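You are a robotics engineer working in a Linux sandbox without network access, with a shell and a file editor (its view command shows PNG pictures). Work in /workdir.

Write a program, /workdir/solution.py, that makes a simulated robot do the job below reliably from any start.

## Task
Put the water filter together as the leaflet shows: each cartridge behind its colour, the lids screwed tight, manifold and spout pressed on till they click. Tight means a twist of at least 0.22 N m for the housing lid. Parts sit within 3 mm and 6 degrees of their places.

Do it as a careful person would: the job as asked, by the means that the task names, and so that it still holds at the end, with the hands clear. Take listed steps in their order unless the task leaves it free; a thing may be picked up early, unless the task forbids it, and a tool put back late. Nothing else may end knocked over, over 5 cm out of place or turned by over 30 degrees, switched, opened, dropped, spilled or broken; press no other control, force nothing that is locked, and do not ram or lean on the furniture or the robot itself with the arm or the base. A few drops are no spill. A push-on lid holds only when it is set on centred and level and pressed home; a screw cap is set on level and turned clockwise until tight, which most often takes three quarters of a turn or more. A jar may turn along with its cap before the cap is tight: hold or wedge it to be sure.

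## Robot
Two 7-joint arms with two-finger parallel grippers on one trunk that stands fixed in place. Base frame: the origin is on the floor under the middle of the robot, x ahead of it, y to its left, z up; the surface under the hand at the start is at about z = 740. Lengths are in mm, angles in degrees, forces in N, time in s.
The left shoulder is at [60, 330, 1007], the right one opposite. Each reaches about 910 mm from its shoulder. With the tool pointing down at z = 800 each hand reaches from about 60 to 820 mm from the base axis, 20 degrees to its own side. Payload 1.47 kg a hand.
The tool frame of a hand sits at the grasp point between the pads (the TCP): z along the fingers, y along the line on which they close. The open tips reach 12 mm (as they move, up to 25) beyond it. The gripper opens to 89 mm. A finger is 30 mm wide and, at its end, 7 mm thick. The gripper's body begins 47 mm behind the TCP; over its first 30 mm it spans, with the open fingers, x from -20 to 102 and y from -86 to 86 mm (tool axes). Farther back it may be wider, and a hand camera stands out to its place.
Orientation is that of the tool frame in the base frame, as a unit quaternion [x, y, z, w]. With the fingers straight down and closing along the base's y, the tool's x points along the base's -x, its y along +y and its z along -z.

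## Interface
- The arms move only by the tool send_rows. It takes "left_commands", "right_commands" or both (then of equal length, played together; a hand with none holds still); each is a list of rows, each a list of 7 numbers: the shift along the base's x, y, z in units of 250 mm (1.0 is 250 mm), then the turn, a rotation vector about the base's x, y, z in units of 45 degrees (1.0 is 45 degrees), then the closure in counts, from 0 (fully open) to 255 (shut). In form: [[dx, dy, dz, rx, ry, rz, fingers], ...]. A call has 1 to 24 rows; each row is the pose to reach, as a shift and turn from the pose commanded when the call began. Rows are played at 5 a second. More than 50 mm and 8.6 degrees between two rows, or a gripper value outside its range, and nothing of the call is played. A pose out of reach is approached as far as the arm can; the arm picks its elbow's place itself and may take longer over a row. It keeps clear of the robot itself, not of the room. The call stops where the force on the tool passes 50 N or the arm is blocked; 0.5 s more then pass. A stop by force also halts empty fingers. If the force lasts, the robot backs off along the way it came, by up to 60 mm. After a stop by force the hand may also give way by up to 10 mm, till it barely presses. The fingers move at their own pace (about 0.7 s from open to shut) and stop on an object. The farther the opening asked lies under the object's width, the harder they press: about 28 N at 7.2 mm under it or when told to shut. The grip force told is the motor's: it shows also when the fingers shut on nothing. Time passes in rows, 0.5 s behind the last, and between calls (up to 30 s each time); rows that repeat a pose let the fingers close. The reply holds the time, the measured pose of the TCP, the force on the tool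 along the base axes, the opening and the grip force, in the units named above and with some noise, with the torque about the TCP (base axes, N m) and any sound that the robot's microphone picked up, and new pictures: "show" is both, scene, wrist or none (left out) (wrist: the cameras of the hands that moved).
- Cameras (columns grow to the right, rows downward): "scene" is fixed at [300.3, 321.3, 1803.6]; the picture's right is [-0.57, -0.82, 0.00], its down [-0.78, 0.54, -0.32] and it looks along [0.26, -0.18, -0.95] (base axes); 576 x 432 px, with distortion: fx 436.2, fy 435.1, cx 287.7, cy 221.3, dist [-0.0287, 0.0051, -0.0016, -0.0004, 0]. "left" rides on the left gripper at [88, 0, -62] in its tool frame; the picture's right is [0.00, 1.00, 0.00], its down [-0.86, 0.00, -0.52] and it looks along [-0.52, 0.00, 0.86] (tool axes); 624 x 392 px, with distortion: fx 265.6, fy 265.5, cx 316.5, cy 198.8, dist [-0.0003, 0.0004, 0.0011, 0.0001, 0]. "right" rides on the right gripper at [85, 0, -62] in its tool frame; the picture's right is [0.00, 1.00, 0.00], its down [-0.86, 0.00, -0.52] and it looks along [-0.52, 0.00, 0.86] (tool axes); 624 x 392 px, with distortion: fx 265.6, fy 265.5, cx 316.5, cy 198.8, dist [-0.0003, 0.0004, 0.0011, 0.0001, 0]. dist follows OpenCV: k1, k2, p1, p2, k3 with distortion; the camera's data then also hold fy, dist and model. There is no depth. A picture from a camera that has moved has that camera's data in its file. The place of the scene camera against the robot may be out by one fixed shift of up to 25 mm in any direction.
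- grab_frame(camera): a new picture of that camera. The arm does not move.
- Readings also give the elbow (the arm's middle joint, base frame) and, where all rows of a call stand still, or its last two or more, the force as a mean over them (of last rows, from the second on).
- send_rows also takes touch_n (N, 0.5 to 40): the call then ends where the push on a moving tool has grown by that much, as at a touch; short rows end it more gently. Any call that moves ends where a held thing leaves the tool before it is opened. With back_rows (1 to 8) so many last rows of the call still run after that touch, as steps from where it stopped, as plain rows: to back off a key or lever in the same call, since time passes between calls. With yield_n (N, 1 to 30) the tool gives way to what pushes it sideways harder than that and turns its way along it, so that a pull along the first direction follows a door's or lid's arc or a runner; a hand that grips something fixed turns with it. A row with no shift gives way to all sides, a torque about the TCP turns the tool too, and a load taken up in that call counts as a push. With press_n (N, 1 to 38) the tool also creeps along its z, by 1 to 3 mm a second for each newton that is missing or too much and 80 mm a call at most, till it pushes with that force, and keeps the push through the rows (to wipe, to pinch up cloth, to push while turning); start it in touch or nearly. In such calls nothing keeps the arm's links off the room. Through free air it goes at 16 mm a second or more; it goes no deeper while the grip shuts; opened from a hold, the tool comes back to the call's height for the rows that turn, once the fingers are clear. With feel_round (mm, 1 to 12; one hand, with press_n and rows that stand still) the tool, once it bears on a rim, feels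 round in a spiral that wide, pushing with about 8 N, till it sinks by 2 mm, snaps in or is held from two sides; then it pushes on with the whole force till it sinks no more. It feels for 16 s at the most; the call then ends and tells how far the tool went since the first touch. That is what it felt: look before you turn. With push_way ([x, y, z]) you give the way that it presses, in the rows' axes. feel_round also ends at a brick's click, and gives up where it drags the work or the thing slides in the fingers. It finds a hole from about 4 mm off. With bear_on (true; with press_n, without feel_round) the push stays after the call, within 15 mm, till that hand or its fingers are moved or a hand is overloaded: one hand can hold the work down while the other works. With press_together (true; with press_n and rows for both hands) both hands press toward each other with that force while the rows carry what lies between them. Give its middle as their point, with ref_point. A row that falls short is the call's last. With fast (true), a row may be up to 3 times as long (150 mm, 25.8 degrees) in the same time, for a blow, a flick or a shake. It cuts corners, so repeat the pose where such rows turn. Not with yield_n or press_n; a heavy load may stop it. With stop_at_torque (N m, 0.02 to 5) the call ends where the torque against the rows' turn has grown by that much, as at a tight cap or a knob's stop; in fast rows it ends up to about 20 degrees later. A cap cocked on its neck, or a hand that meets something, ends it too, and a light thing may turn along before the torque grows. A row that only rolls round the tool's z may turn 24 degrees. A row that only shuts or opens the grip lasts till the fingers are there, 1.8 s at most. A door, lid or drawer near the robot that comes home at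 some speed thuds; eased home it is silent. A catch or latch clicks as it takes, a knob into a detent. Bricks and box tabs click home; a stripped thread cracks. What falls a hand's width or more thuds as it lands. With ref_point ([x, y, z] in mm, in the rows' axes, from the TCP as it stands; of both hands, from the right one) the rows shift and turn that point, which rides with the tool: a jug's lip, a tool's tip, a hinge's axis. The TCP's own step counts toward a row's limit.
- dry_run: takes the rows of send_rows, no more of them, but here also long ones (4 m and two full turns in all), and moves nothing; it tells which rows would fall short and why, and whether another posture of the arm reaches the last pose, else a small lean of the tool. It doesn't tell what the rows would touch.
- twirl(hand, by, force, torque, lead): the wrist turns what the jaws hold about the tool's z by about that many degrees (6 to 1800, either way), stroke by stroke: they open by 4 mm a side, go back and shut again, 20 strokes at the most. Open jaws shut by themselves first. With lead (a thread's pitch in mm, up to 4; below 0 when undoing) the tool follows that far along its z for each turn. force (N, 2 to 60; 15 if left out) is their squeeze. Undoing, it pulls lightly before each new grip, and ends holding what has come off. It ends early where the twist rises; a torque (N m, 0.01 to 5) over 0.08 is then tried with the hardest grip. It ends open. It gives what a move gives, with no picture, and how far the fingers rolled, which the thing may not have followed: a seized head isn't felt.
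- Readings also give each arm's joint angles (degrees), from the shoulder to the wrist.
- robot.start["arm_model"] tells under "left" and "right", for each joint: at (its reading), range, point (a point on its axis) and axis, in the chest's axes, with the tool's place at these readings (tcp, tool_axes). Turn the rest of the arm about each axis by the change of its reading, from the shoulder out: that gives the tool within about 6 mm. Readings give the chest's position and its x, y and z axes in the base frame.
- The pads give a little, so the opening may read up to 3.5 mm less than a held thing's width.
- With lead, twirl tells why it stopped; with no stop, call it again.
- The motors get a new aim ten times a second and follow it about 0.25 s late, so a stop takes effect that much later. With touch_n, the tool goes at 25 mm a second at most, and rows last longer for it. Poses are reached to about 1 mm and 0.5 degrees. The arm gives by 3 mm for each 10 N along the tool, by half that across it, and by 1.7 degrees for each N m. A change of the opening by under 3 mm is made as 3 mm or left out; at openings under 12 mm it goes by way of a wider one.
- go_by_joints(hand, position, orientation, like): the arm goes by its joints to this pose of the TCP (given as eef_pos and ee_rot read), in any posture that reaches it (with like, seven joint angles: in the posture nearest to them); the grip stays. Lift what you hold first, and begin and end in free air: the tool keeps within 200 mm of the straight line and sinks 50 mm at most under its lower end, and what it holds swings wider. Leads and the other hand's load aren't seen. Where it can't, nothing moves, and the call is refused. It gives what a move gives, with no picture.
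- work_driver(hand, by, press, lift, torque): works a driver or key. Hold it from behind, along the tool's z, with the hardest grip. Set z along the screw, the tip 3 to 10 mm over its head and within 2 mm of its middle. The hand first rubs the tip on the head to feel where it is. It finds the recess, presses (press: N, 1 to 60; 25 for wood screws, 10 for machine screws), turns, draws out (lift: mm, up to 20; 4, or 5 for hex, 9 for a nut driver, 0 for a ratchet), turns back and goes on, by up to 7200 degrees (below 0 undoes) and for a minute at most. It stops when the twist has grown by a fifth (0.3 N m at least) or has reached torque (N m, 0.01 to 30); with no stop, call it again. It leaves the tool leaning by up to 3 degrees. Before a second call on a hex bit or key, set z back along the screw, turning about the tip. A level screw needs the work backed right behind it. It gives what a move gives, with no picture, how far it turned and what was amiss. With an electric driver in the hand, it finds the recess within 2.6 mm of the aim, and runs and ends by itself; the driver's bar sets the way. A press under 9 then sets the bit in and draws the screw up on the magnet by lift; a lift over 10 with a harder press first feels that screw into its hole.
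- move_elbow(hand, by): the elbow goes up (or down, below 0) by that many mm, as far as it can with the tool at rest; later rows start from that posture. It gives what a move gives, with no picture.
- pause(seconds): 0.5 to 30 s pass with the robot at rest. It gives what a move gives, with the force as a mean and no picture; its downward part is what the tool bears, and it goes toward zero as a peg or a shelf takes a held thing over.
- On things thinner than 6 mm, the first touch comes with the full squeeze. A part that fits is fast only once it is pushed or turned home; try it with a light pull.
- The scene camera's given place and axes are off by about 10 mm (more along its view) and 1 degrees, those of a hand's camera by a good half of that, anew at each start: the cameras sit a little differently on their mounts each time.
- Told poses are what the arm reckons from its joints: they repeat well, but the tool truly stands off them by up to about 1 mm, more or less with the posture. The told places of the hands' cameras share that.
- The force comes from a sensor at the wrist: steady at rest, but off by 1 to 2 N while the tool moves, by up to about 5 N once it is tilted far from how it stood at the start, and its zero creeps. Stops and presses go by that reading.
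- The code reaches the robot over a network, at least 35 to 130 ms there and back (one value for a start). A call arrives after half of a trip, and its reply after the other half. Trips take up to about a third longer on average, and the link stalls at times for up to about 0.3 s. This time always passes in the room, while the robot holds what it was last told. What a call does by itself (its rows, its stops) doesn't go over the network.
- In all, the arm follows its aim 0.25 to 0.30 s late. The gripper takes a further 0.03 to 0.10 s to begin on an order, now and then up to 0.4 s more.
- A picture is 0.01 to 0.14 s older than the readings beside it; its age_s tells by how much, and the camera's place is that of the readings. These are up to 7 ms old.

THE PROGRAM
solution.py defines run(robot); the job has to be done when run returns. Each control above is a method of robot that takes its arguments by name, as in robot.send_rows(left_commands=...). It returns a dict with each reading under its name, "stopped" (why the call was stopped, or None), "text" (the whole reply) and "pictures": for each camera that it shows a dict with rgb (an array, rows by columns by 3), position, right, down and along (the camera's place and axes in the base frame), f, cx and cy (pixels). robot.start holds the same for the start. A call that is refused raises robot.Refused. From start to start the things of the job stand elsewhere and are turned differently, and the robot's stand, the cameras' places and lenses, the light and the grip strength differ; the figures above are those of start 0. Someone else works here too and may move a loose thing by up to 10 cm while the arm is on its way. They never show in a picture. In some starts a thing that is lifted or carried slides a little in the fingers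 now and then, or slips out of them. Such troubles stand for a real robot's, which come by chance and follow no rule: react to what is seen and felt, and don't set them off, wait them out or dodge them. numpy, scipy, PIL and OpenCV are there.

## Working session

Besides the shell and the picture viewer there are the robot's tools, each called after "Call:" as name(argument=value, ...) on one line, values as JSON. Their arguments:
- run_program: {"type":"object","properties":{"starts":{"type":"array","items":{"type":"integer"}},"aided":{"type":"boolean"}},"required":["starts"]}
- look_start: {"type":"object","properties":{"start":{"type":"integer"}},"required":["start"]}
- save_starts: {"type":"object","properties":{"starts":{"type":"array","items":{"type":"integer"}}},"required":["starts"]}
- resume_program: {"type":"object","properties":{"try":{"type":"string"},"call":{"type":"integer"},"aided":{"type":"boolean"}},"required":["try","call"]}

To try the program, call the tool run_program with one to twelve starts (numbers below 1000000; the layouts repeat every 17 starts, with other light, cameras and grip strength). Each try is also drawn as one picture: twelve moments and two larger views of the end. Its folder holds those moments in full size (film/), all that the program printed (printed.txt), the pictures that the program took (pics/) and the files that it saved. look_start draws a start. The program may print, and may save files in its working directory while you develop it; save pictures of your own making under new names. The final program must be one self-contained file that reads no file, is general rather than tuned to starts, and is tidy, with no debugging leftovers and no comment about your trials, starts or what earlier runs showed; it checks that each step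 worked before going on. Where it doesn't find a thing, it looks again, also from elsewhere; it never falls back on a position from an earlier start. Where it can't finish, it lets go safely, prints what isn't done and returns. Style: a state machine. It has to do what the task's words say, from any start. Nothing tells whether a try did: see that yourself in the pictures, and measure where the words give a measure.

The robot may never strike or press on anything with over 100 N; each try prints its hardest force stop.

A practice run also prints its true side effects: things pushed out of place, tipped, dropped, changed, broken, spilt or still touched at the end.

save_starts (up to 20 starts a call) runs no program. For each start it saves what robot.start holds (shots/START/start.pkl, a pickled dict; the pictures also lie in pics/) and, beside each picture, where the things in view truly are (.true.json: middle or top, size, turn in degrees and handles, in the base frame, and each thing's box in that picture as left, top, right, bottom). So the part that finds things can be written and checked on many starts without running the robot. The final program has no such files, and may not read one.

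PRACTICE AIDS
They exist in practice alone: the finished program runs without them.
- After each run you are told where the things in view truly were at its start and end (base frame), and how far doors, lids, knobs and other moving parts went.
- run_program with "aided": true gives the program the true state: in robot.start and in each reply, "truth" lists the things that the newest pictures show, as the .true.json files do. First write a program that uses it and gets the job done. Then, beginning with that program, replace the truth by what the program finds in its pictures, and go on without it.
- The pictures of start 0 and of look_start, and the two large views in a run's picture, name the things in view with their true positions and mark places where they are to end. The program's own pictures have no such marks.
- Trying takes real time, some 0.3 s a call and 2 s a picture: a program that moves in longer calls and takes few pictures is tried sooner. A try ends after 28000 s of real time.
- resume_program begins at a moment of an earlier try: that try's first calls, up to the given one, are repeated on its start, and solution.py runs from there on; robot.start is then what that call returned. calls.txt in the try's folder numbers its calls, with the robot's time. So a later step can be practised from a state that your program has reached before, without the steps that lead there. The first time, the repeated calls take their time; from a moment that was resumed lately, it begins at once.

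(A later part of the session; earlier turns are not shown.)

```bash
cd /workdir; sed -n 451,891p src/f_job.py
```

```text
        self.arm.width = FULLY_OPEN
        views = []
        for twist in (30, 120, 210, 300):
            self.travel(self.over(self.hover([*point[:2], 980], twist)))
            views.append(look(self.arm))
        self.note(self.part, views, point, 250, fallen=True)
        return self.find

    def sweep(self):
        """Looks all over the table for the part."""
        first = self.left if self.part in (*self.cartridges, self.ring) else self.right
        for arm in (first, self.other(first)):
            self.use(arm)
            views = []
            for x, y in LOOKOUTS[arm.name]:
                views.append(self.look_out((x - 25 * (self.step.setbacks % 3), y)))
                self.note(self.part, views[-1:], [x + 120, y], 380)
            self.note_tray(views)
            self.note(self.part, views, [600, 300 * arm.side], 420, fallen=True)
            if self.loose[self.part]:
                return self.find
        self.step.setbacks += 3
        raise Trouble('it is nowhere to be seen')

    def pick(self):
        """Grips the chosen part, after a last look from just above, and lifts it."""
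        arm, part, pose = self.arm, self.part, self.chosen
        plan = self.plan_grip(arm, pose)
        if not plan:
            return self.drag
        tool, aspect = plan[1], part.aspect(pose)
        self.approach(self.above(tool, pose))
        view = look(arm)
        if aspect.refine(pose, [view], (1, 1, 1, 1, 1, 1))[1] < 0.85 * aspect.good_fit:
            raise Trouble('it is not where it was seen')
        grip = pose.inverse() @ tool
        pose = self.grounded(part, aspect.refine(pose, self.views + [view])[0])
        tool = pose @ grip if part is not self.ring and aspect is part else Pose((pose @ grip).p, tool.R)
        self.shunned.append(tool)
        unloaded = self.grasp(tool, pose)
        self.misses, arm.clicked, start = 0, False, arm.pose
        for rise, stride in ((8, 3), (30, 4), (part.lift, 40)):
            arm.go(start + Z * rise, stride)
            if (unloaded - arm.force)[2] > 3.5:
                arm.go(start, 4)
                self.let_go()
                raise Trouble('something came up with it')
        self.loose[part].remove(self.chosen)
        self.check_hold()
        return self.align

    def plan_drag(self):
        """A way toward free room for the chosen part, and the tool pose that sets the shut fingers on it."""
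        arm, part, pose = self.arm, self.part, self.chosen
        blocks, skin, hand = np.array(self.obstacles(but=pose)), pose @ part.skin, gripper_points(0)
        skin[:, 2] = max(skin[:, 2].min(), TABLE) + 8

        def worth(way):
            spare = arm.spare_reach(Pose(pose.p + way, DOWN))
            short_of_table_edge = way[0] + max(0, pose.p[0] - self.base.p[0] + 130)
            return (sum(room(blocks, skin + way * share) for share in (0.2, 0.5, 0.8))
                    + min(0, spare - 30) / 2 + 3 * min(0, spare + 90) + 2 * min(0, short_of_table_edge))

        outward = arm.azimuth(pose.p)
        leans = [0 * X] + [lean * heading(outward + 30 + 60 * k) for lean in (20, 40, MOST_LEAN) for k in range(6)]
        end = box_corners([-15, -7, tip_length(0)], [15, 7, tip_length(0)])
        for way in sorted((50 * heading(angle) for angle in range(0, 360, 15)), key=worth, reverse=True)[:6]:
            options = []
            for spot, yaw, lean in itertools.product(part.handles(pose, unit(way)), range(0, 360, 30), leans):
                tool = Pose(R=attitude(outward + yaw, lean))
                corners = tool @ end
                tool += spot - corners[corners[:, 2] < corners[:, 2].min() + 1].mean(0)
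                if in_range(arm, tool + Z * 35) and in_range(arm, tool) and in_range(arm, tool + way):
                    gap = min(room(blocks, tool @ hand), room(blocks, tool @ hand + way), 12)
                    if gap >= 2:
                        options.append((norm(lean) / 10 + norm(spot - pose @ part.centre) / 20 - gap, tool))
            if options:
                return way, min(options, key=lambda option: option[0])[1]
        raise Trouble('there is no way to grip it')

    def drag(self):
        """Draws a part that is too hemmed in to be gripped toward free room, under the tips of the shut fingers."""
        arm, part, pose = self.arm, self.part, self.chosen
        way, tool = self.plan_drag()
        arm.set_width(0)
        self.approach(tool + Z * 35)
        arm.lower(tool + Z * -8, 2.5)
        arm.go(arm.pose + way, 3, press_n=4, push_way=[0, 0, -1])
        arm.settle(arm.pose + Z * 35)
        self.loose[part].remove(pose)
        self.loose[part].insert(0, pose + way / 2)
        return self.find

    def above(self, tool, pose):
        """A gripping pose, raised till the fingers are over the part."""
        top = max(block[6] for block in part_blocks(self.part, pose))
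        return self.arm.within_reach(tool + Z * (top + 12 - np.min((tool @ gripper_points(self.part.gape))[:, 2])))

    def grasp(self, tool, pose):
        """Closes the fingers on the part; gives the force that the wrist felt before."""
        arm, part = self.arm, self.part
        arm.set_width(part.gape)
        arm.settle(self.above(tool, pose))
        unloaded = arm.force
        if part is self.ring:
            arm.settle(tool + tool.R[:, 2] * -9)
            missing = arm.lower(tool + tool.R[:, 2] * 1.5, 2, 1.2) - 1.5
        else:
            missing = arm.lower(tool, 3, 4)
        if missing > 2.5:
            raise Trouble('the fingers met something on their way down')
        arm.set_width(0)
        if not part.is_gripped(arm.opening):
            raise Trouble('the fingers did not close on it')
        self.held = part.centred(arm.pose.inverse() @ pose)
        return unloaded

    def measure_hold(self, view):
        """Sees how the part sits in the fingers; it is taken to have slid only where that fits clearly better."""
        part, pads = self.part, self.pads
        camera = self.arm.camera.inverse()
        outline = part.held_outline if norm(swing(self.held.R[:, 2], -Z)) < 30 else part.fallen_outline

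        def fitted(held, slack):
            def moved(x):
                return pads.nudged(x) @ pads.inverse() @ held
            x, quality = fit(lambda x, _: camera @ moved(x), slack, outline, [view], (8, 5, 3, 2), part.signal)
            return quality, moved(x)

        quality, held = fitted(self.held, part.slack)
        if quality < 0.8:
            for slide, angle in itertools.product(range(-12, 21, 4), (0, -8, 8)):
                slid = pads.nudged(np.r_[-slide * self.held.R[:, 2], 0, angle, 0]) @ pads.inverse() @ self.held
                option = fitted(slid, np.maximum(part.slack, (1, 0, 3, 0, 5 if angle else 0, 0)))
                if option[0] - 0.12 - 0.01 * abs(angle) > quality:
                    quality, held = option[0] - 0.12 - 0.01 * abs(angle), option[1]
        if part is self.ring or norm(held.p - self.held.p) > 1.6:
            self.held = held
        return quality

    def align(self):
        """Brings the part just over its place, by a picture that shows both."""
        arm, part = self.arm, self.part
        if part is self.ring and (self.measure_hold(look(arm)) < 0.3 or norm(swing(self.held.R[:, 2], -Z)) > 12):
            return self.put_down
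        if part is self.manifold and norm(swing(self.held.R[:, 2], -Z)) > 60:
            return self.hand_over
        if not self.placing_tool(arm, self.held, part.entry + 14):
            return self.put_down
        tool = self.over_place()
        for _ in range(4):
            self.travel(tool + self.base.R @ part.lookout)
            view = self.look_at_base()
            if part is not self.spout:
                self.measure_hold(view)
            tool, last = self.over_place(), tool
            if norm(tool.p - last.p) < 4:
                break
        self.travel(tool + Z * part.lookout[2])
        arm.settle(tool + ASIDES[self.misses % len(ASIDES)] + Z * (part.lookout[2] - 4), self.held.p)
        self.check_hold()
        return self.set_on

    def offer(self):
        """Holds the manifold level between the arms, its top toward the other hand.

        Gives that hand's grip on it, with the camera on the far side, where the wrist has room to roll.
        """
        arm, part = self.arm, self.part
        other_side = unit(Z - arm.side * Y)
        square = Pose(R=min((grip.R for grip, _ in part.bar_grips(-self.held.R[2])),
                            key=lambda R: norm(turn_vector(self.held.R @ R))))
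        turns = [turn(X * -45 * arm.side) @ attitude(yaw) @ square.R.T for yaw in (0, 180)]
        pose = Pose(R=max(turns, key=lambda R: R[:, 2] @ other_side))
        pose += np.array([min(self.base.p[0], 560), 0, MEETING_HEIGHT]) - pose @ part.centre
        self.travel(pose @ self.held.inverse())
        pose = arm.pose @ self.held
        grips = [pose @ grip for grip, _ in part.bar_grips(other_side @ pose.R)]
        return max((tool for tool in grips if tool.R[0, 0] > 0), key=lambda tool: abs(tool.p[0] - arm.pose.p[0]))

    def hand_over(self):
        """Passes an overturned manifold to the other hand, which takes it a quarter turn nearer to its top."""
        giver, taker, part = self.arm, self.other(self.arm), self.part
        tool, back = self.offer(), Pose(-130 * Z)
        taker.unwind()
        taker.width = HAND_OVER_GAPE
        if taker.go(tool @ back) and taker.lower(tool, 4, 4) < 2.5:
            taker.set_width(0)
        taken = part.is_gripped(taker.opening)
        if taken:
            self.held = part.centred(taker.pose.inverse() @ giver.pose @ self.held)
        keeper, self.arm = (taker, giver) if taken else (giver, taker)
        self.arm.set_width(HAND_OVER_GAPE)
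        self.arm.go(self.arm.pose @ back)
        self.arm.go(self.out_of_the_way())
        self.arm, self.parked = keeper, {self.arm}
        self.check_hold()
        return self.hand_over if taken and norm(swing(self.held.R[:, 2], -Z)) > 60 else self.put_down

    def over_place(self):
        tool = self.placing_tool(self.arm, self.held, self.part.entry + 14)
        if not tool:
            raise Trouble('its place is out of reach')
        return tool

    def free_places(self):
        """Roomy places within easy reach, the best first."""
        blocks = np.array(self.obstacles())
        tall = blocks[blocks[:, 6] > TRAY_FLOOR]
        places = [tray @ [x, y, TRAY_FLOOR - TABLE] for tray in self.trays.values()
                  for x, y in itertools.product(range(-90, 91, 30), repeat=2)]
        places += [self.base @ [x, 115, 0] for x in range(-120, 121, 30)]

        def worth(place):
            return (min(side_gaps(tall, place[None]).min(), 70) - 0.02 * norm(place - self.arm.pose.p)
                    + min(0, self.arm.spare_reach(Pose(place + Z * 60, DOWN)) - 30))

        return sorted(places, key=worth, reverse=True)[:40]

    def parking_tools(self):
        """Tool poses that stand the part on a free place, or else lay it there with its top toward the arm."""
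        arm, part, blocks = self.arm, self.part, np.array(self.obstacles())
        skin, hand = self.held @ part.skin, gripper_points(part.gape)
        axis = DOWN @ self.held.R[:, 2]
        righting = swing(axis, Z)
        tilt = norm(righting)
        leans = sorted({min(tilt, MOST_LEAN), *range(-MOST_LEAN, MOST_LEAN + 1, 4)},
                       key=lambda lean: abs(tilt - lean) - 90 if abs(tilt - lean) < part.topples else
                       abs(tilt - lean - 90))
        places = self.free_places()
        for fall, lean in itertools.product((5, 25), leans):
            R = turn(unit(righting) * lean) @ DOWN
            lowest, lowest_of_hand = (skin @ R[2]).min(), (hand @ R[2]).min()
            for place in places if lowest < lowest_of_hand + fall else ():
                stands = abs(tilt - lean) < part.topples
                best_yaw = arm.yaw_for(90, place) if stands else arm.azimuth(place) + 180 - bearing(axis)
                for yaw in sorted(range(-180, 180, 30), key=abs):
                    tool = Pose(R=turn(Z * (best_yaw + yaw)) @ R)
                    tool += place - (tool @ self.held @ part.centre) * [1, 1, 0] - Z * min(lowest, lowest_of_hand)
                    if in_range(arm, tool + Z * 30) and room(blocks, tool @ np.vstack([hand, skin])) > 8:
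                        yield tool
                        break

    def parking_tool(self):
        """The first way to put the part down from which it can be gripped well, without folding the arm right up."""
        options = []
        for tool in itertools.islice(self.parking_tools(), 40):
            cost, grip = self.plan_grip(self.arm, tool @ self.held) or (USELESS_GRIP, tool)
            options.append((cost >= USELESS_GRIP, max(0, self.arm.spare_reach(grip) - 330), len(options), tool))
            if not any(options[-1][:2]):
                break
        if not options:
            raise Trouble('there is no place to put it down')
        return min(options)[3]

    def put_down(self):
        """Puts the part down on a free place, to grip it anew."""
        self.shunned = []
        tool = self.parking_tool()
        self.travel(tool + Z * 22)
        self.arm.lower(tool + Z * -5, 2)
        self.check_hold()
        self.loose[self.part].insert(0, self.grounded(self.part, self.arm.pose @ self.held))
        self.let_go()
        return self.find

    def let_go(self):
        """Opens the fingers and draws them back along their length."""
        self.arm.set_width(self.part.gape)
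        self.held = None
        forward = self.arm.pose.R[:, 2]
        self.go(self.arm.within_reach(self.arm.pose + forward * 30 / forward[2]))

    def height_held(self):
        """The height of the held part's foot above the table."""
        return (self.arm.pose @ self.held.p)[2] - TABLE

    def set_on(self):
        """Lowers the part onto its place by feel."""
        arm, part = self.arm, self.part
        seat = arm.pose + Z * (part.seat - self.height_held())
        if part is self.ring:
            arm.lower(seat + Z * -2, 2, 1.5)
            self.check_hold()
            return self.release
        arm.lower(seat + Z * max(part.entry - part.seat - 10, -2), 3)
        self.check_hold()
        if part is self.spout and self.height_held() > part.seat + part.drop:
            return self.feel_in
        if self.height_held() < part.entry - 2.5:
            arm.lower(arm.pose.at_height(seat.p[2] - 2), 6, 4)
        self.check_hold()
        return self.lift_off if self.height_held() > part.seat + part.drop else self.fastening()

    def feel_in(self):
        """Feels for the spout's socket; where that is found tells how the spout has tipped in the fingers.

        A straight push comes first, since feeling round inside the socket would spin the spout.
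        """
        arm = self.arm
        rim = self.height_held()
        arm.stay(6, press_n=8, push_way=[0, 0, -1])
        if self.height_held() > rim - 2:
            arm.stay(3, press_n=8, feel_round=6, push_way=[0, 0, -1])
        if self.height_held() < rim - 2:
            place = self.step.place(self.base, self.height_held())
            aside = (arm.pose.inverse() @ place.p - self.held.p)[0]
            if abs(aside) > 2:
                tipped = Pose(R=turn(Y * math.degrees(aside / (self.held.p[2] - self.pads.p[2]))))
                self.held = self.pads @ tipped @ self.pads.inverse() @ self.held
                arm.go(Pose(arm.pose @ self.held.p, place.R) @ self.held.inverse(), 2)
        return self.press

    def fastening(self):
        return {self.lid: self.screw, self.manifold: self.press, self.spout: self.press}.get(self.part, self.release)

    def lift_off(self):
        """Lifts a part that has not gone home, to try again a little to the side, unless it is held there."""
        self.misses += 1
        free = self.arm.go(self.arm.pose + Z * (self.part.entry + 14 - self.height_held()), 3, touch_n=7)
        self.check_hold()
        if not free:
            return self.fastening()
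        return self.align if self.misses < 5 else self.put_down

    def release(self):
        self.let_go()
        return self.check

    def screw(self):
        """Turns the lid till it is tight; one that is held askew is first gripped anew."""
        arm = self.arm
        if norm(yaw_and_lean(arm.pose.R)[1]) > 1.5 or norm(self.held.p[:2]) > 1.5:
            return self.release
        self.held = None
        reply = arm.command('twirl', hand=arm.name, by=1100, force=25, torque=LID_TORQUE, lead=3)
        self.step.fast = 'torque asked' in str(reply['stopped'])
        return self.release

    def press(self):
        self.arm.press()
        self.check_hold()
        self.step.fast = self.arm.clicked
        return self.release if self.step.fast else self.lift_off

    def sight_in_place(self):
        """The part's pose on or just over its place, as seen from both sides; None if it is not there."""
        arm, part = self.arm, self.part
        arm.width = FULLY_OPEN
        point = self.step.place(self.base, part.home + max(part.height + 55, 100)).p
        tool = Pose(point, attitude(self.facing_labels(point)))
        near = np.array([-55, 100, 0] if part is self.ring else [0, 50, 0])
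        for shift in (near, np.array([-25, 75, -10]), np.array([15, 30, -25])):
            views = []
            for side in (1, -1):
                self.travel(self.over(tool @ Pose(shift * [1, side, 1])))
                views.append(look(arm))
            self.note_base(views[-1])
            home = self.step.place(self.base, part.home)
            spread = (2, 2, 2, 2, 2, 0 if part.round else 2)
            pose, quality = max((refine(guess, spread, part.seated_outline, views, signal=part.signal)
                                 for guess in part.landings(home)), key=lambda fitted: fitted[1])
            self.quality = quality  # dev
            if quality > 0.38 and agreement(views, part.mark[0], (pose @ part.mark[1])[None])[0] > 0.4:
                return pose
        return None

    def check(self):
        """Looks whether the part is home, and chooses the remedy if it is not."""
        part, step = self.part, self.step
        self.chosen = self.sight_in_place()
        home = step.place(self.base, part.home).p
        if not self.chosen:
            self.lost_at = home
            raise Trouble('it is not in its place')
        if self.chosen.p[2] > home[2] + 3.5 or self.chosen.tilt > 6:
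            return self.level_ring if part is self.ring else self.regrip
        if not step.fast and self.fastening() != self.release:
            return self.regrip
        step.done = True
        return self.next_step

    def regrip(self):
        """Takes hold of a part that stands on its place but is not yet fast."""
        pose = Pose(self.chosen.p, self.step.place(self.base, 0).R)
        grips = [(cost + 0.02 * self.arm.twist(tool), k, tool)
                 for k, (tool, cost) in enumerate(self.part.top_grips(pose)) if in_range(self.arm, tool)]
        if not grips:
            raise Trouble('there is no way to grip it')
        tool = min(grips)[2]
        self.approach(self.above(tool, pose))
        self.grasp(tool, pose)
        return self.lift_off if self.fastening() == self.release else self.fastening()

    def level_ring(self):
        """Levers a ring that hangs on the neck level by pressing its high side down and outward."""
        arm, ring = self.arm, self.chosen
        axis = self.step.place(self.base, NECK_TOP).p
        high = bearing(-ring.R[:, 2]) if ring.tilt > 6 else bearing(axis - ring.p)
        tools = [Pose(axis + Z * tip_length(41), attitude(high + angle)) for angle in (90, -90)]
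        tool = min(tools, key=lambda tool: abs(arm.twist(tool) - 120))
        arm.set_width(41)
        self.travel(tool + Z * 28)
        arm.settle(tool + Z * 11)
        arm.lower(tool, 5, 1)
        arm.set_width(49)
        arm.lower(tool + Z * -12, 5, 1.5)
        self.go(tool + Z * 28)
        return self.check

    def recover(self):
        """Frees the hand, so that the step can be tried again."""
        if not self.held:
            self.arm.set_width(max(self.arm.width, self.part.gape))
        self.arm.go(self.arm.within_reach(self.arm.pose + Z * 40), 5, touch_n=8)
        self.check_hold()
        self.unwind()
        if self.held:
            return self.put_down
        if len(self.bases) < 2:
            return self.survey
        return self.find if self.lost_at is None else self.seek

    def finish(self):
        """Sets down whatever is still held, takes the hands away and reports."""
        if self.held:
            with contextlib.suppress(Trouble):
                self.put_down()
        if self.held:
            with contextlib.suppress(Trouble):
                self.arm.lower(self.arm.pose.at_height(TABLE + 30), 3, 4)
                self.let_go()
        for arm in (self.arm, self.left, self.right):
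            with contextlib.suppress(Trouble):
                self.park(arm)
        undone = [str(step) for step in self.steps if not step.done]
        print('Not done: ' + ', '.join(undone) if undone else 'The water filter is put together.')


def run(robot):
    Job(robot).run()
```

```bash
cd /workdir; cat devrun.py; echo -----; cat t39.py; echo -----; cat t40.py; echo ----; cat t38.py; echo ----; cat dev.py
```

```text
# dev wrapper: logs states, saves views with truth
import sys, pickle, time
sys.path.insert(0, '/workdir')
import src.f_job as J, src.b_vision as V
from src.f_job import *
np.set_printoptions(suppress=True, linewidth=200, precision=1)
LOG = open('log.txt', 'w')
def log(*a): print(*a, file=LOG, flush=True)
class Spy:
    def __init__(s, robot): s.r = robot; s.start = robot.start; s.Refused = robot.Refused; s.n = 0; s.truth = None; s.t = 0; s.quiet = 0; s.verbose = False; s.f = 0; s.watch = False
    def __getattr__(s, name):
        f = getattr(s.r, name)
        def g(**kw):
            r = f(**kw); s.n += 1; s.t = r.get('time', s.t)
            if r.get('pictures'): s.truth = r.get('truth')
            if r.get('heard'): log(f'   #{s.n} heard', r['heard'], s.f)
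            s.f = (r.get('left_ft_force'), r.get('right_ft_force'))
            if s.watch and name in ('send_rows', 'go_by_joints'):
                T = s.r.grab_frame(camera='scene').get('truth') or []; log('      watch', s.n, name, [(t['name'][-8:], t['centre'], t['yaw']) for t in T if 'base' in t['name'] or 'manif' in t['name']], r['left_eef_pos'], r['left_joint angles'], r['right_eef_pos'], r['right_joint angles'])
            if s.verbose and name == 'send_rows':
                h = 'left' if 'left_commands' in kw else 'right'; log('      ', s.n, r[h + '_eef_pos'], r[h + '_ft_force'], r[h + '_opening'], r[h + '_joint angles'], 'yaw %.1f' % yaw_and_lean(Rotation.from_quat(r[h + '_ee_rot']).as_matrix())[0], yaw_and_lean(Rotation.from_quat(r[h + '_ee_rot']).as_matrix())[1], r[h + '_ft_torque'], (r['stopped'] or '')[:50])
            if 'feel_round' in kw: log('   felt', {k: v for k, v in r.items() if not k.startswith(('left', 'right', 'chest', 'pict', 'text', 'truth'))})
            if r['stopped'] and 'touch_n' not in kw: log(f'   #{s.n} {name} stopped:', r['stopped'][:110], r.get('fingers rolled', ''))
            for h in ('left', 'right'):
                j = r.get(h + '_joint angles')
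                if j is not None and abs(j[2]) > 70 and s.n > s.quiet: s.quiet = s.n + 30; log(f'   #{s.n} posture', h, j)
            if 'out of reach' in r['text'] and name != 'move_elbow': log(f'   #{s.n} short', r['text'][max(0, r['text'].find('out of reach') - 80):][:200].replace('\n', ' '))
            return r
        return g
def tru(job, p, dz=0):
    T = job.left.robot.truth
    key = {'white cartridge': 'sediment', 'black cartridge': 'carbon', 'orange cartridge': 'mineral', 'lid': 'housing lid'}.get(job.part.name, job.part.name)
    T = [t for t in T or [] if key in t['name']]
    if not T: return ''
    c = p @ {'Cartridge': [0, 0, 50], 'Ring': [0, 0, 0], 'Lid': [0, 0, 26.5], 'Manifold': [0, 0, 21], 'Spout': [33, 0, 49.3]}[type(job.part).__name__]
    t = min(T, key=lambda t: norm(c - t['centre']))
    return f"err {c - t['centre']} tilt {p.tilt:.1f}/{t['tilt']}"
def save(job, n):
    arms = {a.name: (a.camera, a.white, a.width) for a in (job.left, job.right)}
    pickle.dump(dict(arms=arms, arm=job.arm.name, parked=[a.name for a in job.parked], bases={a.name: b for a, b in job.bases.items()}, trays={a.name: b for a, b in job.trays.items()},
        loose={p.name: v for p, v in job.loose.items()}, held=job.held, chosen=job.chosen, done=[s.done for s in job.steps], step=job.steps.index(job.step) if job.step in job.steps else 0, stepid=str(job.step), leaflet=job.leaflet, dones={str(s): s.done for s in job.steps}, now=job.now,
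        readings={k: v for k, v in job.left.readings.items() if k.startswith(('left_', 'right_'))}), open(f'j{n:04d}_{job.now}.pk', 'wb'))
def restore(job, f, readings=False):
    d = pickle.load(open(f, 'rb')); A = {'left': job.left, 'right': job.right}
    for n, (c, w, wd) in d['arms'].items(): A[n].camera, A[n].white, A[n].width = c, w, wd
    job.arm = A[d['arm']]; job.parked = {A[n] for n in d['parked']}; job.bases = {A[n]: b for n, b in d['bases'].items()}; job.trays = {A[n]: b for n, b in d['trays'].items()}
    for p in job.loose: job.loose[p] = d['loose'][p.name]
    job.held, job.chosen = d['held'], d['chosen']
    for s, x in zip(job.steps, d['done']): s.done = x
    job.step = job.steps[d['step']] if d['step'] < len(job.steps) else job.steps[0]; job.leaflet = d.get('leaflet') or (job.bases and job.base @ Pose(195 * Y))
    if 'dones' in d:
        for s in job.steps: s.done = d['dones'].get(str(s), False)
        job.step = ([s for s in job.steps if str(s) == d['stepid']] + [job.step])[0]
    if readings: job.left.readings.update(d['readings'])
    return d['now']
def run(robot, resume=None, state=None, skip=(), stop=None, most=0, verbose=('drag', 'feel_in'), drop=(), goon=False, watch=(), fast=False, shift=None):
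    spy = Spy(robot); job = Job(spy); k = [0]
    rng = np.random.default_rng(int(1000 * abs(robot.start['left_eef_pos'][0]) + sum(p['rgb'].sum() for p in robot.start.get('pictures', {}).values())) % 2 ** 31)
    if drop == 'mix': skip, drop = [((3,4,5,6,7,8,9,10),(0,1,2)), ((3,4,5,6,7,8,9,10),(0,1,2)), ((0,1,2,3,4,5,9,10),(6,7,8)), ((0,1,2,3,4,5),(10,)), ((0,1,2,3,4,5),(10,))][int(rng.integers(5))]
    todrop = [job.steps[i] for i in drop]; follow = Arm.follow
    def dropping(arm, way, **kw):
        if job.now == 'align' and job.held and job.step in todrop and len(way) > 4:
            todrop.remove(job.step); n = int(rng.integers(2, len(way) - 1)); a = max(0, n - 4)
            if a: follow(arm, way[:a + 1])
            st = way[a]; leg = way[a + 1:n + 2]; c = int((FULLY_OPEN - job.part.gape - 8) / 0.347)
            rows = [[*map(float, (q.p - st.p) / 250), *map(float, turn_vector(q.R @ st.R.T) / 45), 255 if i < len(leg) - 2 else c] for i, q in enumerate(leg)]
            arm.command('send_rows', **{arm.name + '_commands': rows + rows[-1:] * 2}); log('   DROPPED at', arm.pose.p, n, len(way))
            arm.set_width(0); return False
        return follow(arm, way, **kw)
    Arm.follow = dropping
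    def look(arm):
        pic = arm.stay(show='wrist')['pictures'][arm.name]; v = View(pic, arm); k[0] += 1
        d = dict(pic); d.update(tcp=arm.pose.p, quat=arm.read('ee_rot'), arm=arm.name, opening=arm.opening, truth=spy.truth, camera=arm.camera, white=arm.white, held=job.held, part=job.part.name, state=job.now, base=job.bases.get(arm), x=job.step.x)
        pickle.dump(d, open(f'v{spy.n:04d}_{job.now}_{job.part.name.split()[0]}.pkl', 'wb')); return v
    J.look = look; J.print = lambda *a: log('   >', *a)
    for name in ('survey', 'find', 'sweep', 'pick', 'align', 'put_down', 'set_on', 'screw', 'press', 'check', 'recover', 'finish', 'level_ring', 'seek', 'drag', 'feel_in', 'regrip', 'lift_off', 'hand_over', 'swivel'):
        if not hasattr(job, name): continue
        def wrap_(f, name=name):
            def g():
                job.now = name; spy.verbose = name in verbose; spy.watch = name in watch; save(job, spy.n); log(f'#{spy.n} {spy.t:.0f}s {name} [{job.step}]')
                try: nxt = f()
                except Trouble as e: log('   TROUBLE', e, job.arm.name, job.arm.pose.p, job.arm.opening); raise
                a = job.arm
                if name == 'survey': log('  ', {p.name: [q.p.round().tolist() for q in v] for p, v in job.loose.items()}, [t.p for t in job.trays.values()])
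                if name == 'find' and job.chosen: log('  ', a.name, job.chosen.p, tru(job, job.chosen))
                if name == 'pick' and job.held: log('   tool', job.shunned[-1].p, 'lean', yaw_and_lean(job.shunned[-1].R)[1], 'twist', round(a.twist(job.shunned[-1])), 'opening', a.opening, 'held', job.held.p)
                if name in ('set_on', 'feel_in') and job.held: log('   foot', a.pose @ job.held.p - job.step.place(job.base, job.part.seat).p)
                if name == 'seek': log('   loose', [(q.p.round().tolist(), round(q.tilt), tru(job, q)) for q in job.loose[job.part]])
                if name == 'check': log('   q', round(job.quality, 2), 'off', job.chosen.p - job.step.place(job.base, job.part.home).p, tru(job, job.chosen), 'high', round(bearing(-job.chosen.R[:, 2]) - job.grip_side) % 360)
                if name == 'check' and job.part is job.spout: log('   yaw', round(wrap(bearing(job.chosen.R[:, 0]) - bearing(job.step.place(job.base, 0).R[:, 0])), 1), 'base', round(bearing(job.base.R[:, 0]), 1), [(t['name'], t['yaw'], t['centre']) for t in spy.truth or [] if 'spout' in t['name'] or 'base' in t['name'] or 'manif' in t['name']])
                if name == 'align' and job.held: job.grip_side = bearing(a.pose.p - a.pose @ job.held.p)
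                if most and spy.n > most: return job.finish
                if stop and stop(job): return job.finish
                return nxt
            return g
        setattr(job, name, wrap_(getattr(job, name)))
    mh = job.measure_hold
    def measure_hold(view):
        h0 = job.held; r = mh(view); h = job.held
        log('   hold', h.p, 'd', h.p - h0.p, turn_vector(h.R @ h0.R.T), 'before', tru(job, view.tool @ h0), 'after', tru(job, view.tool @ h), round(r,2)); return r
    job.measure_hold = measure_hold
    job.steps = [s for i, s in enumerate(job.steps) if i not in skip]
    job.now = ''; job.grip_side = 0
    if robot.start.get('time', 0) > 1:
        import glob
        def dist(f):
            r = pickle.load(open(f, 'rb'))['readings']
            return sum(norm(np.subtract(r[k], robot.start[k])) for k in ('left_eef_pos', 'right_eef_pos', 'left_joint angles', 'right_joint angles') if k in robot.start)
        resume = min(sorted(glob.glob(f'/workdir/runs/{resume}*/j*.pk')), key=dist); log('resume', resume, dist(resume))
        now = restore(job, resume); job.step.fast = fast; job.bases = {a: b.nudged(np.array(shift or [0.] * 6)) for a, b in job.bases.items()}; job.lost_at = job.arm.pose.p if now == 'seek' else None; first = [getattr(job, state or now)]; sv = job.survey; job.survey = lambda: (first.pop() if first else sv)()
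    job.run()
    while goon and any(not s.done for s in job.steps):
        log('   GAVE UP', job.step); job.steps.remove(job.step); job.lost_at = None; job.survey = job.next_step
        job.step = Step(job.part, job.step.x); job.run()
-----
import json,glob
from dev import *
def pic(run,n,arm,opening=88.7):
    f=glob.glob(f'runs/{run}/pics/{n:03d}_*.json')[0]; d=json.load(open(f)); d['rgb']=cv2.imread(f[:-4]+'png')[:,:,::-1]
    A=np.array([d['right'],d['down'],d['along']]).T
    T=Pose(d['position'],Rotation.from_matrix(A).as_matrix())@CAMERA.inverse()
    arm.readings.update({arm.name+'_eef_pos':T.p,arm.name+'_ee_rot':Rotation.from_matrix(T.R).as_quat(),arm.name+'_opening':opening})
    v=View(d,arm); v.raw=d['rgb']; return v
if __name__=='__main__':
    arm=Arm(None,'right',{}); arm.white=np.float32([150,140,135]); lid=Lid(); cam=arm.camera.inverse(); ims=[]
    for n in (338,374,376):
        v=pic('097_start137',n,arm,56.1); res=[]
        for dx,dz,t in itertools.product((-8,0,8),(-12,-6,0,6,12,18),(-16,-8,0,8,16)):
            h=Pose([dx,3,29+dz],turn(Y*t)@turn(X*180))
            x,q=fit(lambda x,_:cam@h.nudged(x),(3,1,3,1,5,0),lid.outline,[v],(8,5,3,2),'vivid'); g=h.nudged(x)
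            res.append((q,g))
        res.sort(key=lambda r:-r[0]); shown_=[]
        for q,g in res:
            if all(norm(g.p-o.p)>2 for o in shown_):
                shown_.append(g); print(n,round(q,2),g.p.round(1),swing(-Z,g.R[:,2]).round(1))
                if len(shown_)<=2: ims.append(draw(v,v.tool@g@lid.outline((cam@g).inverse().p)[:,:3],2,box=(200,170,450,392)))
                if len(shown_)==4: break
    sheet(ims,3)
-----
# measure_hold on all saved align views
import sys, types
from multiprocessing import Pool
from dev import *
import src.f_job as J
KEY={'white cartridge': 'sediment', 'black cartridge': 'carbon', 'orange cartridge': 'mineral', 'lid': 'housing lid'}
def one(f):
    try: v=lv(f)
    except Exception as e: return None
    if v.held is None or not v.truth or v.part=='spout': return None
    part=Cartridge(v.part.split()[0]) if 'cartridge' in v.part else {'lid':Lid,'manifold':Manifold,'sealing ring':Ring}[v.part]()
    job=Job.__new__(Job); job.arm=v.arm; job.step=Step(part,0); job.held=v.held
    q=job.measure_hold(v)
    c={'Cartridge':[0,0,50],'Ring':[0,0,0],'Lid':[0,0,26.5],'Manifold':[0,0,21]}[type(part).__name__]
    T=[t for t in v.truth if KEY.get(v.part,v.part) in t['name']]
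    if not T: return None
    b=v.tool@v.held@np.array(c,float); a=v.tool@job.held@np.array(c,float)
    t=min(T,key=lambda t:norm(b-t['centre']))
    if norm(b-t['centre'])>30: return None
    return f,type(part).__name__,b-t['centre'],a-t['centre'],(v.tool@job.held).tilt-t['tilt'],q
if __name__=='__main__':
    fs=[f for f in sorted(glob.glob('runs/0[5-9]*/v*_align_*.pkl'))]
    with Pool(os.cpu_count()) as p: R=[r for r in p.map(one,fs,8) if r]
    for k in ('Cartridge','Ring','Lid','Manifold'):
        S=[r for r in R if r[1]==k]
        print(k,len(S),'before >3.2:',sum(abs(r[2]).max()>3.2 for r in S),'after >3.2:',sum(abs(r[3]).max()>3.2 for r in S),'tilt>3:',sum(abs(r[4])>3 for r in S))
        if len(sys.argv)>1:
            for r in S:
                if abs(r[3]).max()>3.2 or (abs(r[4])>3 and k!='Ring'): print('  ',r[0][5:-4],r[2].round(1),r[3].round(1),round(r[4],1),round(r[5],2))
----
import cv2, numpy as np, sys, glob
d=sys.argv[1]; cols=int(sys.argv[2]); ims=[]
for n in sys.argv[3:]:
    f=glob.glob(f'runs/{d}/pics/{int(n):03d}_*.png')[0]
    im=cv2.imread(f); cv2.putText(im,str(n),(5,15),0,.5,(0,255,255),1); ims.append(im)
while len(ims)%cols: ims.append(np.zeros_like(ims[0]))
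cv2.imwrite('tmp/a.png',np.vstack([np.hstack(ims[i:i+cols]) for i in range(0,len(ims),cols)]))
----
import pickle, glob, os, time
from src.f_job import *
DATA = {8: 'runs/019_start8', **{s: f'runs/020_start{s}' for s in (1, 3, 6, 9, 11, 12, 14)}}
def load(f, arm):
    d = pickle.load(open(f, 'rb'))
    arm.readings.update({arm.name + '_eef_pos': d['tcp'], arm.name + '_ee_rot': d['quat'], arm.name + '_opening': d.get('opening', 88.7)})
    v = View(d, arm); v.truth = d.get('truth'); v.raw = d['rgb']; v.name = f; return v
def true(v, name): return [t for t in v.truth if name in t['name']]
def draw(v, pts, sc=3, pad=15, box=None, col=(0, 255, 255), cam=False):
    uv = v.pixels(pts[:, :3]) if cam else v.project(pts[:, :3])
    lo = np.clip(uv.min(0) - pad, 0, [600, 370]).astype(int); hi = np.clip(uv.max(0) + pad, lo + 10, [624, 392]).astype(int)
    if box: lo, hi = np.array(box[:2]), np.array(box[2:])
    im = cv2.resize(np.clip(v.raw[lo[1]:hi[1], lo[0]:hi[0], ::-1] * 1.3, 0, 255).astype(np.uint8), None, fx=sc, fy=sc, interpolation=cv2.INTER_CUBIC)
    for u in uv: cv2.circle(im, tuple(int(k) for k in ((u - lo + .5) * sc - .5)), 1, col, -1)
    return np.ascontiguousarray(im[::-1, ::-1])
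def sheet(ims, cols, out='tmp/a.png'):
    H = max(i.shape[0] for i in ims); W = max(i.shape[1] for i in ims)
    ims = [cv2.copyMakeBorder(i, 0, H - i.shape[0], 0, W - i.shape[1], 0) for i in ims]
    while len(ims) % cols: ims.append(np.zeros_like(ims[0]))
    cv2.imwrite(out, np.vstack([np.hstack(ims[i:i + cols]) for i in range(0, len(ims), cols)]))
def shown(pose, outline, v):
    return pose @ outline(pose.inverse() @ v.camera.p)[:, :3]
def rect(v, O, A, B, ar, br, sc=4, grid=10):
    a = np.arange(ar[0], ar[1], 1 / sc); b = np.arange(br[1], br[0], -1 / sc)
    P = np.array(O, float) + a[None, :, None] * np.array(A, float) + b[:, None, None] * np.array(B, float)
    uv = v.project(P).astype(np.float32)
    im = np.ascontiguousarray(np.clip(cv2.remap(v.raw, uv, None, cv2.INTER_CUBIC)[:, :, ::-1] * 1.3, 0, 255).astype(np.uint8))
    for t in range(int(np.ceil(ar[0] / grid) * grid), ar[1], grid):
        x = int((t - ar[0]) * sc); cv2.putText(im, str(t), (x - 10, 10), 0, 0.35, (0, 255, 255), 1)
        for w in range(int(np.ceil(br[0] / grid) * grid), br[1], grid):
            y = int((br[1] - w) * sc); cv2.drawMarker(im, (x, y), (0, 0, 255), cv2.MARKER_CROSS, 3, 1); cv2.putText(im, str(w), (0, y + 4), 0, 0.35, (0, 255, 255), 1)
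    return im
def setup(s, h):
    cal = pickle.load(open('tmp/cal.pk', 'rb')); arm = Arm(None, h, {}); arm.camera, base = cal[s, h][:2]
    if len(cal[s, h]) > 2: arm.white = cal[s, h][2]
    return arm, base, lambda n: load(f'{DATA[s]}/{h[0]}_{n}.pkl', arm)
def tpose(t, z): return Pose([*t['centre'][:2], z], turn(Z * t['yaw']))
_T = {}
def true(v, name):
    d = os.path.dirname(v.name)
    if d not in _T: _T[d] = pickle.load(open(d + '/r_sp1.pkl', 'rb'))['truth'] if os.path.exists(d + '/r_sp1.pkl') else None
    return [t for t in _T[d] or v.truth if name in t['name']]
def dims(model, g0, gs, pose, spread, views, signal):
    g0 = np.array(g0, float); gs = np.array(gs, float); g = g0.copy(); sp = np.array(spread, float)
    for reach in (4, 2, 1.5):
        obs = []
        for v in views:
            pl = v.camera.inverse() @ pose; eye = pl.inverse().p; o = model(g, eye)
            p, at, ac, _ = find_edges(v, pl, o, reach, signal); obs.append((eye, [np.flatnonzero((o[:, :3] == q).all(1))[0] for q in p], at, ac))
        r = lambda y: np.concatenate([((v.project(pose.nudged(y[:6] * sp) @ model(g0 + y[6:] * gs, e)[i, :3]) - at) * ac).sum(1) for v, (e, i, at, ac) in zip(views, obs)] + [y * .2])
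        sol = least_squares(r, np.zeros(6 + len(g0)), loss='cauchy', f_scale=.4); pose = pose.nudged(sol.x[:6] * sp); g = g0 + sol.x[6:] * gs
    return g, pose, np.mean(abs(sol.fun) < .7)
np.set_printoptions(suppress=True, linewidth=200)
def lv(f):
    d = pickle.load(open(f, 'rb')); arm = Arm(None, d['arm'], {}); arm.camera, arm.white = d['camera'], d['white']
    v = load(f, arm); v.held, v.base, v.x, v.part = d['held'], d['base'], d['x'], d['part']; return v
def now(v, name): return [t for t in v.truth if name in t['name']]
```

```bash
cd /workdir; ls runs/097_start137 | head -20; cat runs/097_start137/printed.txt | head -50; sed -n 370,420p runs/097_start137/calls.txt | cut -c1-260
```

```text
calls.txt
film
film.png
pics
printed.txt
solution.py
sealing ring on housing 3: the fingers did not close on it
lid on housing 2: it is not in its place
lid on housing 2: the arm did not get through
lid on housing 2: the arm did not get through
lid on housing 2: the arm did not get through
lid on housing 2: the arm did not get through
lid on housing 2: the arm did not get through
lid on housing 2: the arm did not get through
lid on housing 2: the arm did not get through
lid on housing 2: the arm did not get through
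lid on housing 2: the arm did not get through
lid on housing 2: the arm did not get through
lid on housing 2: the arm did not get through
lid on housing 2: the arm did not get through
Not done: lid on housing 2, lid on housing 3, manifold, spout
370 675.7 s send_rows
371 679.0 s send_rows
372 679.9 s send_rows
373 686.3 s send_rows
374 687.5 s send_rows
375 689.9 s send_rows
376 690.7 s send_rows
377 691.9 s send_rows
378 694.0 s send_rows
379 694.8 s send_rows
380 696.1 s send_rows
381 697.0 s send_rows
382 697.9 s send_rows
383 698.7 s send_rows
384 699.6 s send_rows
385 703.2 s send_rows
386 705.2 s send_rows
387 706.5 s send_rows
388 708.4 s send_rows
389 709.2 s send_rows
390 714.3 s send_rows
391 715.6 s send_rows
392 717.9 s send_rows
393 723.0 s send_rows
394 726.5 s send_rows
395 727.8 s send_rows
396 728.6 s send_rows
397 731.3 s send_rows
398 732.1 s send_rows
399 733.5 s send_rows
400 735.6 s send_rows
401 736.4 s send_rows
402 738.0 s send_rows
403 738.8 s send_rows
404 739.7 s send_rows
405 740.5 s send_rows
406 741.4 s send_rows
407 745.1 s send_rows
408 746.9 s send_rows
409 748.1 s send_rows
410 750.0 s send_rows
411 751.0 s send_rows
412 755.9 s send_rows
413 758.2 s send_rows
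414 763.3 s send_rows
415 766.7 s send_rows
416 768.4 s send_rows
417 769.4 s send_rows
418 772.3 s send_rows
419 773.2 s send_rows
420 774.3 s send_rows
```

```bash
cd /workdir; cp solution.py tmp/solution_097.py; cat > solution.py <<'E'
def run(robot):
    s = robot.start
    print(s.get('text', '')[:2500])
    print({k: v for k, v in s.items() if k not in ('text', 'pictures', 'arm_model', 'truth')})
    robot.send_rows(right_commands=[[0,0,0,0,0,0,255]], show='both')
E
```

```text
(no output)
```

Call:
resume_program(try="097_start137", call=390)

```text
start 137: the program ran to its end; ended at 715 s after 1 calls; force stops 0; side effects: wf lid2 is still touched; picture: runs/098_start137/film.png
truly, at the start (base frame, mm): water filter base middle [570.0, -1.0, 817.0], turned -82.0 degrees; sediment cartridge middle [645.0, 310.0, 796.0], turned -90.0 degrees; sealing ring middle [442.0, 142.0, 742.0], turned 10.0 degrees; carbon cartridge middle [645.0, 227.0, 796.0], turned -90.0 degrees; sealing ring middle [714.0, 402.0, 758.0], turned -147.0 degrees; mineral cartridge middle [645.0, 393.0, 796.0], turned -90.0 degrees; sealing ring middle [617.0, 479.0, 742.0], turned 16.0 degrees; housing lid middle [483.0, -229.0, 772.0], turned -88.0 degrees; housing lid middle [486.0, -312.0, 772.0], turned -88.0 degrees; housing lid middle [489.0, -395.0, 772.0], turned -88.0 degrees; pipe manifold middle [576.0, -308.0, 767.0], turned -88.0 degrees; swivel spout middle [651.0, -301.0, 795.0], turned -178.0 degrees; filter lid tray middle [561.0, -309.0, 758.0], turned -88.0 degrees
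truly, at the end (base frame, mm): water filter base middle [569.0, -1.0, 817.0], turned -81.0 degrees; sediment cartridge middle [561.0, 105.0, 820.0], turned -106.0 degrees; sealing ring middle [561.0, 105.0, 837.0], turned 21.0 degrees; carbon cartridge middle [573.0, 20.0, 820.0], turned -103.0 degrees; sealing ring middle [588.0, -63.0, 837.0], turned 171.0 degrees; mineral cartridge middle [588.0, -63.0, 820.0], turned -131.0 degrees; sealing ring middle [575.0, 20.0, 837.0], turned -7.0 degrees; housing lid middle [575.0, 20.0, 874.0], turned -81.0 degrees; housing lid middle [561.0, 104.0, 866.0], turned 140.0 degrees; housing lid middle [569.0, -8.0, 931.0], turned -42.0 degrees; pipe manifold middle [576.0, -308.0, 767.0], turned -88.0 degrees; swivel spout middle [651.0, -301.0, 795.0], turned -178.0 degrees; water filter leaflet middle [845.0, 11.0, 873.0], turned -93.0 degrees; filter lid tray middle [561.0, -309.0, 758.0], turned -88.0 degrees; cartridge tray middle [585.0, 310.0, 748.0], turned -90.0 degrees
time: 714.3
left_eef_pos: [330.3, 500.3, 1069.4]
left_ee_rot: [0.722, -0.692, 0.0, 0.0]
left_ft_force: [-0.5, -0.2, 0.2]
left_ft_torque: [0.02, -0.06, -0.01]
left_opening: 88.8
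left_gripper_force: 0.0
left_joint angles: [61.9, -72.4, -44.9, 123.1, -47.2, 113.5, -65.9]
left_elbow: [-33.9, 584.2, 1130.8]
right_eef_pos: [568.6, -7.6, 932.8]
right_ee_rot: [-0.007, 1.0, -0.002, 0.0]
right_ft_force: [-0.7, -0.7, -0.3]
right_ft_torque: [0.1, -0.11, -0.01]
right_opening: 55.2
right_gripper_force: 27.7
right_joint angles: [26.4, 27.5, 7.6, 85.9, -4.0, 66.9, -146.0]
right_elbow: [219.1, -243.0, 1242.9]
right joints allow a turn about the tool's z of: [340.0, -30.0]
chest position: [0.2, 0.0, 1006.9]
chest axes: [[1.0, 0.0, 0.0], [0.0, 1.0, 0.0], [0.0, 0.0, 1.0]]
{'stopped': None, 'time': 714.3, 'left_eef_pos': [330.3, 500.3, 1069.4], 'left_ee_rot': [0.722, -0.692, 0.0, 0.0], 'left_ft_force': [-0.5, -0.2, 0.2], 'left_ft_torque': [0.02, -0.06, -0.01], 'left_opening': 88.8, 'left_gripper_force': 0.0, 'left_joint angles': [61.9, -72.4, -44.9, 123.1, -47.2, 113.5, -65.9], 'left_elbow': [-33.9, 584.2, 1130.8], 'right_eef_pos': [568.6, -7.6, 932.8], 'right_ee_rot': [-0.007, 1.0, -0.002, 0.0], 'right_ft_force': [-0.7, -0.7, -0.3], 'right_ft_torque': [0.1, -0.11, -0.01], 'right_opening': 55.2, 'right_gripper_force': 27.7, 'right_joint angles': [26.4, 27.5, 7.6, 85.9, -4.0, 66.9, -146.0], 'right_elbow': [219.1, -243.0, 1242.9], "right joints allow a turn about the tool's z of": [340.0, -30.0], 'chest position': [0.2, 0.0, 1006.9], 'chest axes': [[1.0, 0.0, 0.0], [0.0, 1.0, 0.0], [0.0, 0.0, 1.0]]}
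```

```bash
cd /workdir; ls runs/098_start137/pics | tail -5; ls runs/097_start137/pics | awk -F_ '$1>=325 && $1<=392' | grep png | tr '\n' ' '; python t38.py 097_start137 3 338 343 345 347 349 351 2>&1 | tail -1
```

```text
441_right.json
441_right.png
441_scene.json
441_scene.png
338_right.png 352_right.png 354_right.png 358_right.png 361_right.png 374_right.png 376_right.png 385_right.png 387_right.png 389_right.png 392_right.png IndexError: list index out of range
```

```bash
cd /workdir; ls runs/097_start137/pics | awk -F_ '$1>=300 && $1<=470' | grep png | tr '\n' ' '; python t38.py 097_start137 3 374 376 385 387 389 392 2>&1 | tail -1; sed -n 270,370p runs/097_start137/calls.txt | grep -v send_rows
```

```text
301_left.png 303_left.png 313_left.png 315_left.png 321_right.png 324_right.png 338_right.png 352_right.png 354_right.png 358_right.png 361_right.png 374_right.png 376_right.png 385_right.png 387_right.png 389_right.png 392_right.png 394_right.png 396_right.png 400_right.png 402_right.png 404_right.png 406_right.png 408_right.png 410_right.png 413_left.png 416_left.png 418_left.png 420_left.png 424_right.png 427_right.png 447_right.png 450_right.png 469_right.png 276 467.0 s go_by_joints
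303 569.4 s twirl
311 585.8 s go_by_joints
```

View /workdir/tmp/a.png

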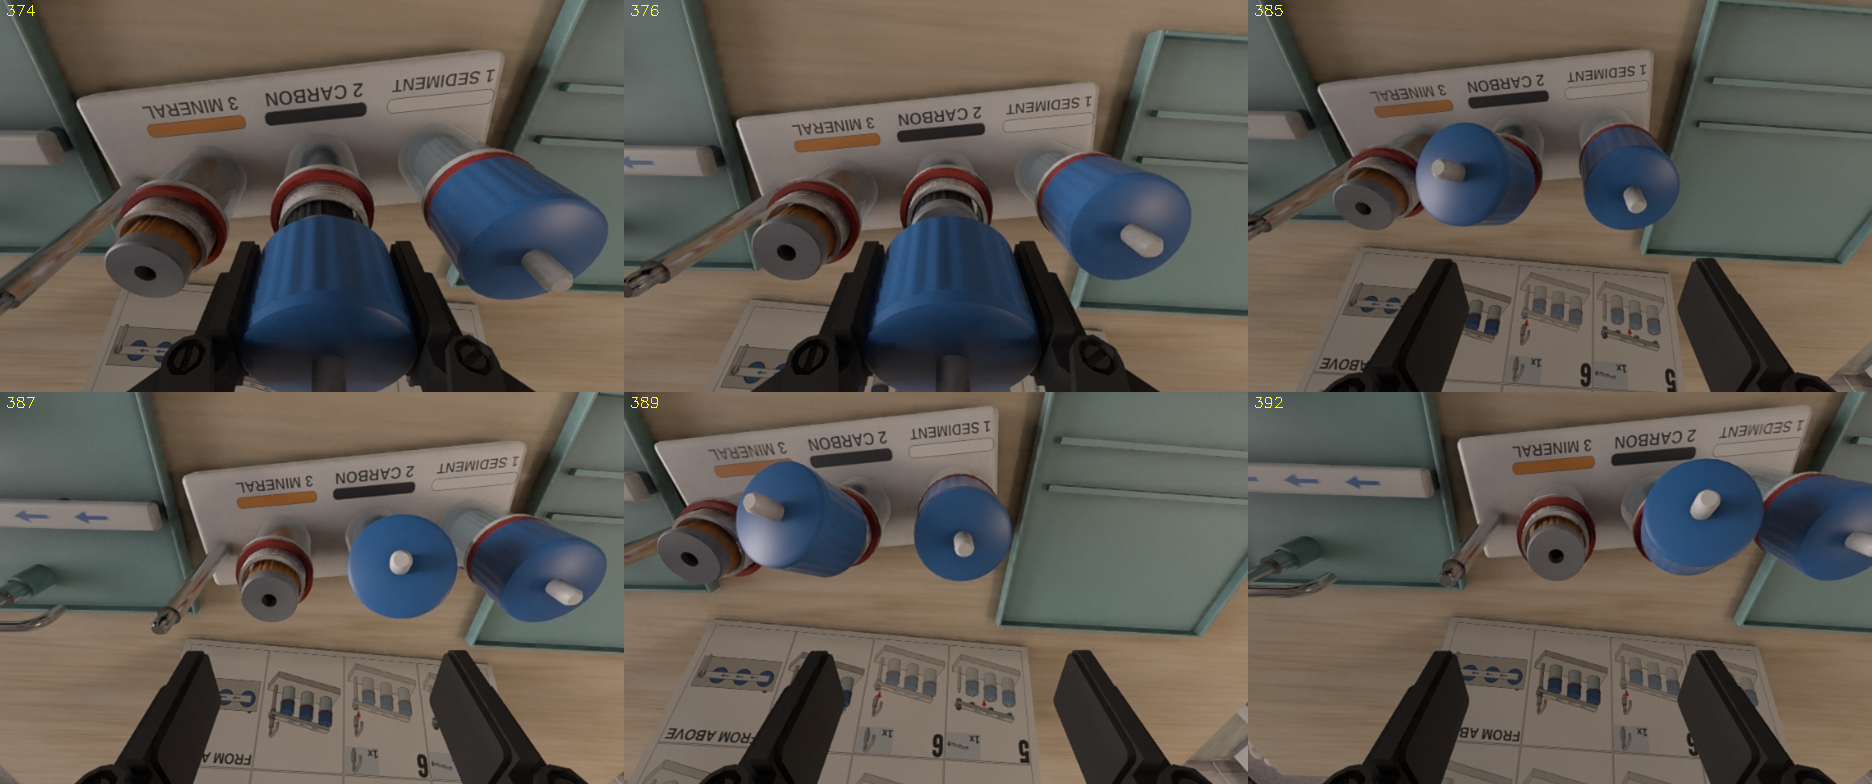

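```bash
cd /workdir; cp tmp/solution_097.py solution.py; sed -i 's/job.step=Step(part,0); job.held=v.held/job.step=Step(part,0); job.held=v.held; job.ring=part if isinstance(part,Ring) else None; job.lid=part if isinstance(part,Lid) else None/' t40.py; nproc; ls runs/0[5-9]*/v*_align_*.pkl | wc -l; time python t40.py v 2>&1 | tail -80
```

```text
2
603
Cartridge 125 before >3.2: 4 after >3.2: 0 tilt>3: 3
   083_start87/v0826_align_orange [-0.2 -0.5  2.4] [-0.2 -0.5  2.4] 3.2 0.55
   083_start89/v0197_align_black [ 1.7  0.1 -0.5] [ 1.7  0.1 -0.5] 3.3 0.74
   083_start89/v0209_align_black [ 1.6  0.1 -0.5] [ 1.6  0.1 -0.5] 3.0 0.7
Ring 162 before >3.2: 6 after >3.2: 2 tilt>3: 2
   056_start42/v0049_align_sealing [16.7 -3.   0.6] [ 9.2 -3.8  7.6] 24.9 0.12
   057_start42/v0025_align_sealing [ 7.6 -3.5 -1.2] [-1.7  1.3 -8.7] 12.1 0.59
Lid 203 before >3.2: 10 after >3.2: 1 tilt>3: 3
   087_start92/v0151_align_lid [ 0.7 -1.2 -0.7] [ 0.2 -0.9 16.8] 9.2 0.58
   091_start127/v0379_align_lid [-0.3 -0.1 -0.2] [-0.3 -0.1 -0.2] -4.7 0.73
   091_start127/v0381_align_lid [ 0.3 -0.1 -0.6] [ 0.3 -0.1 -0.6] -3.6 0.75
Manifold 77 before >3.2: 13 after >3.2: 6 tilt>3: 0
   074_start78/v0184_align_manifold [-0.5 -0.4 -5.8] [-0.5 -0.4 -5.8] -2.7 0.39
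   074_start81/v0235_align_manifold [ 0.2  1.2 -3.1] [ 0.2  4.  -1.7] -1.7 0.58
   074_start81/v0237_align_manifold [ 0.2  4.2 -2.7] [ 0.2  4.2 -2.7] -1.8 0.61
   074_start81/v0248_align_manifold [ 0.5  3.5 -1.8] [ 0.5  3.5 -1.8] -0.9 0.7
   074_start81/v0256_align_manifold [ 0.5  4.  -1.9] [ 0.5  4.  -1.9] -0.8 0.75
   074_start81/v0266_align_manifold [ 0.2  4.1 -2.4] [ 0.2  4.1 -2.4] -0.6 0.78
real	0m32.242s
user	0m56.623s
sys	0m4.503s
```

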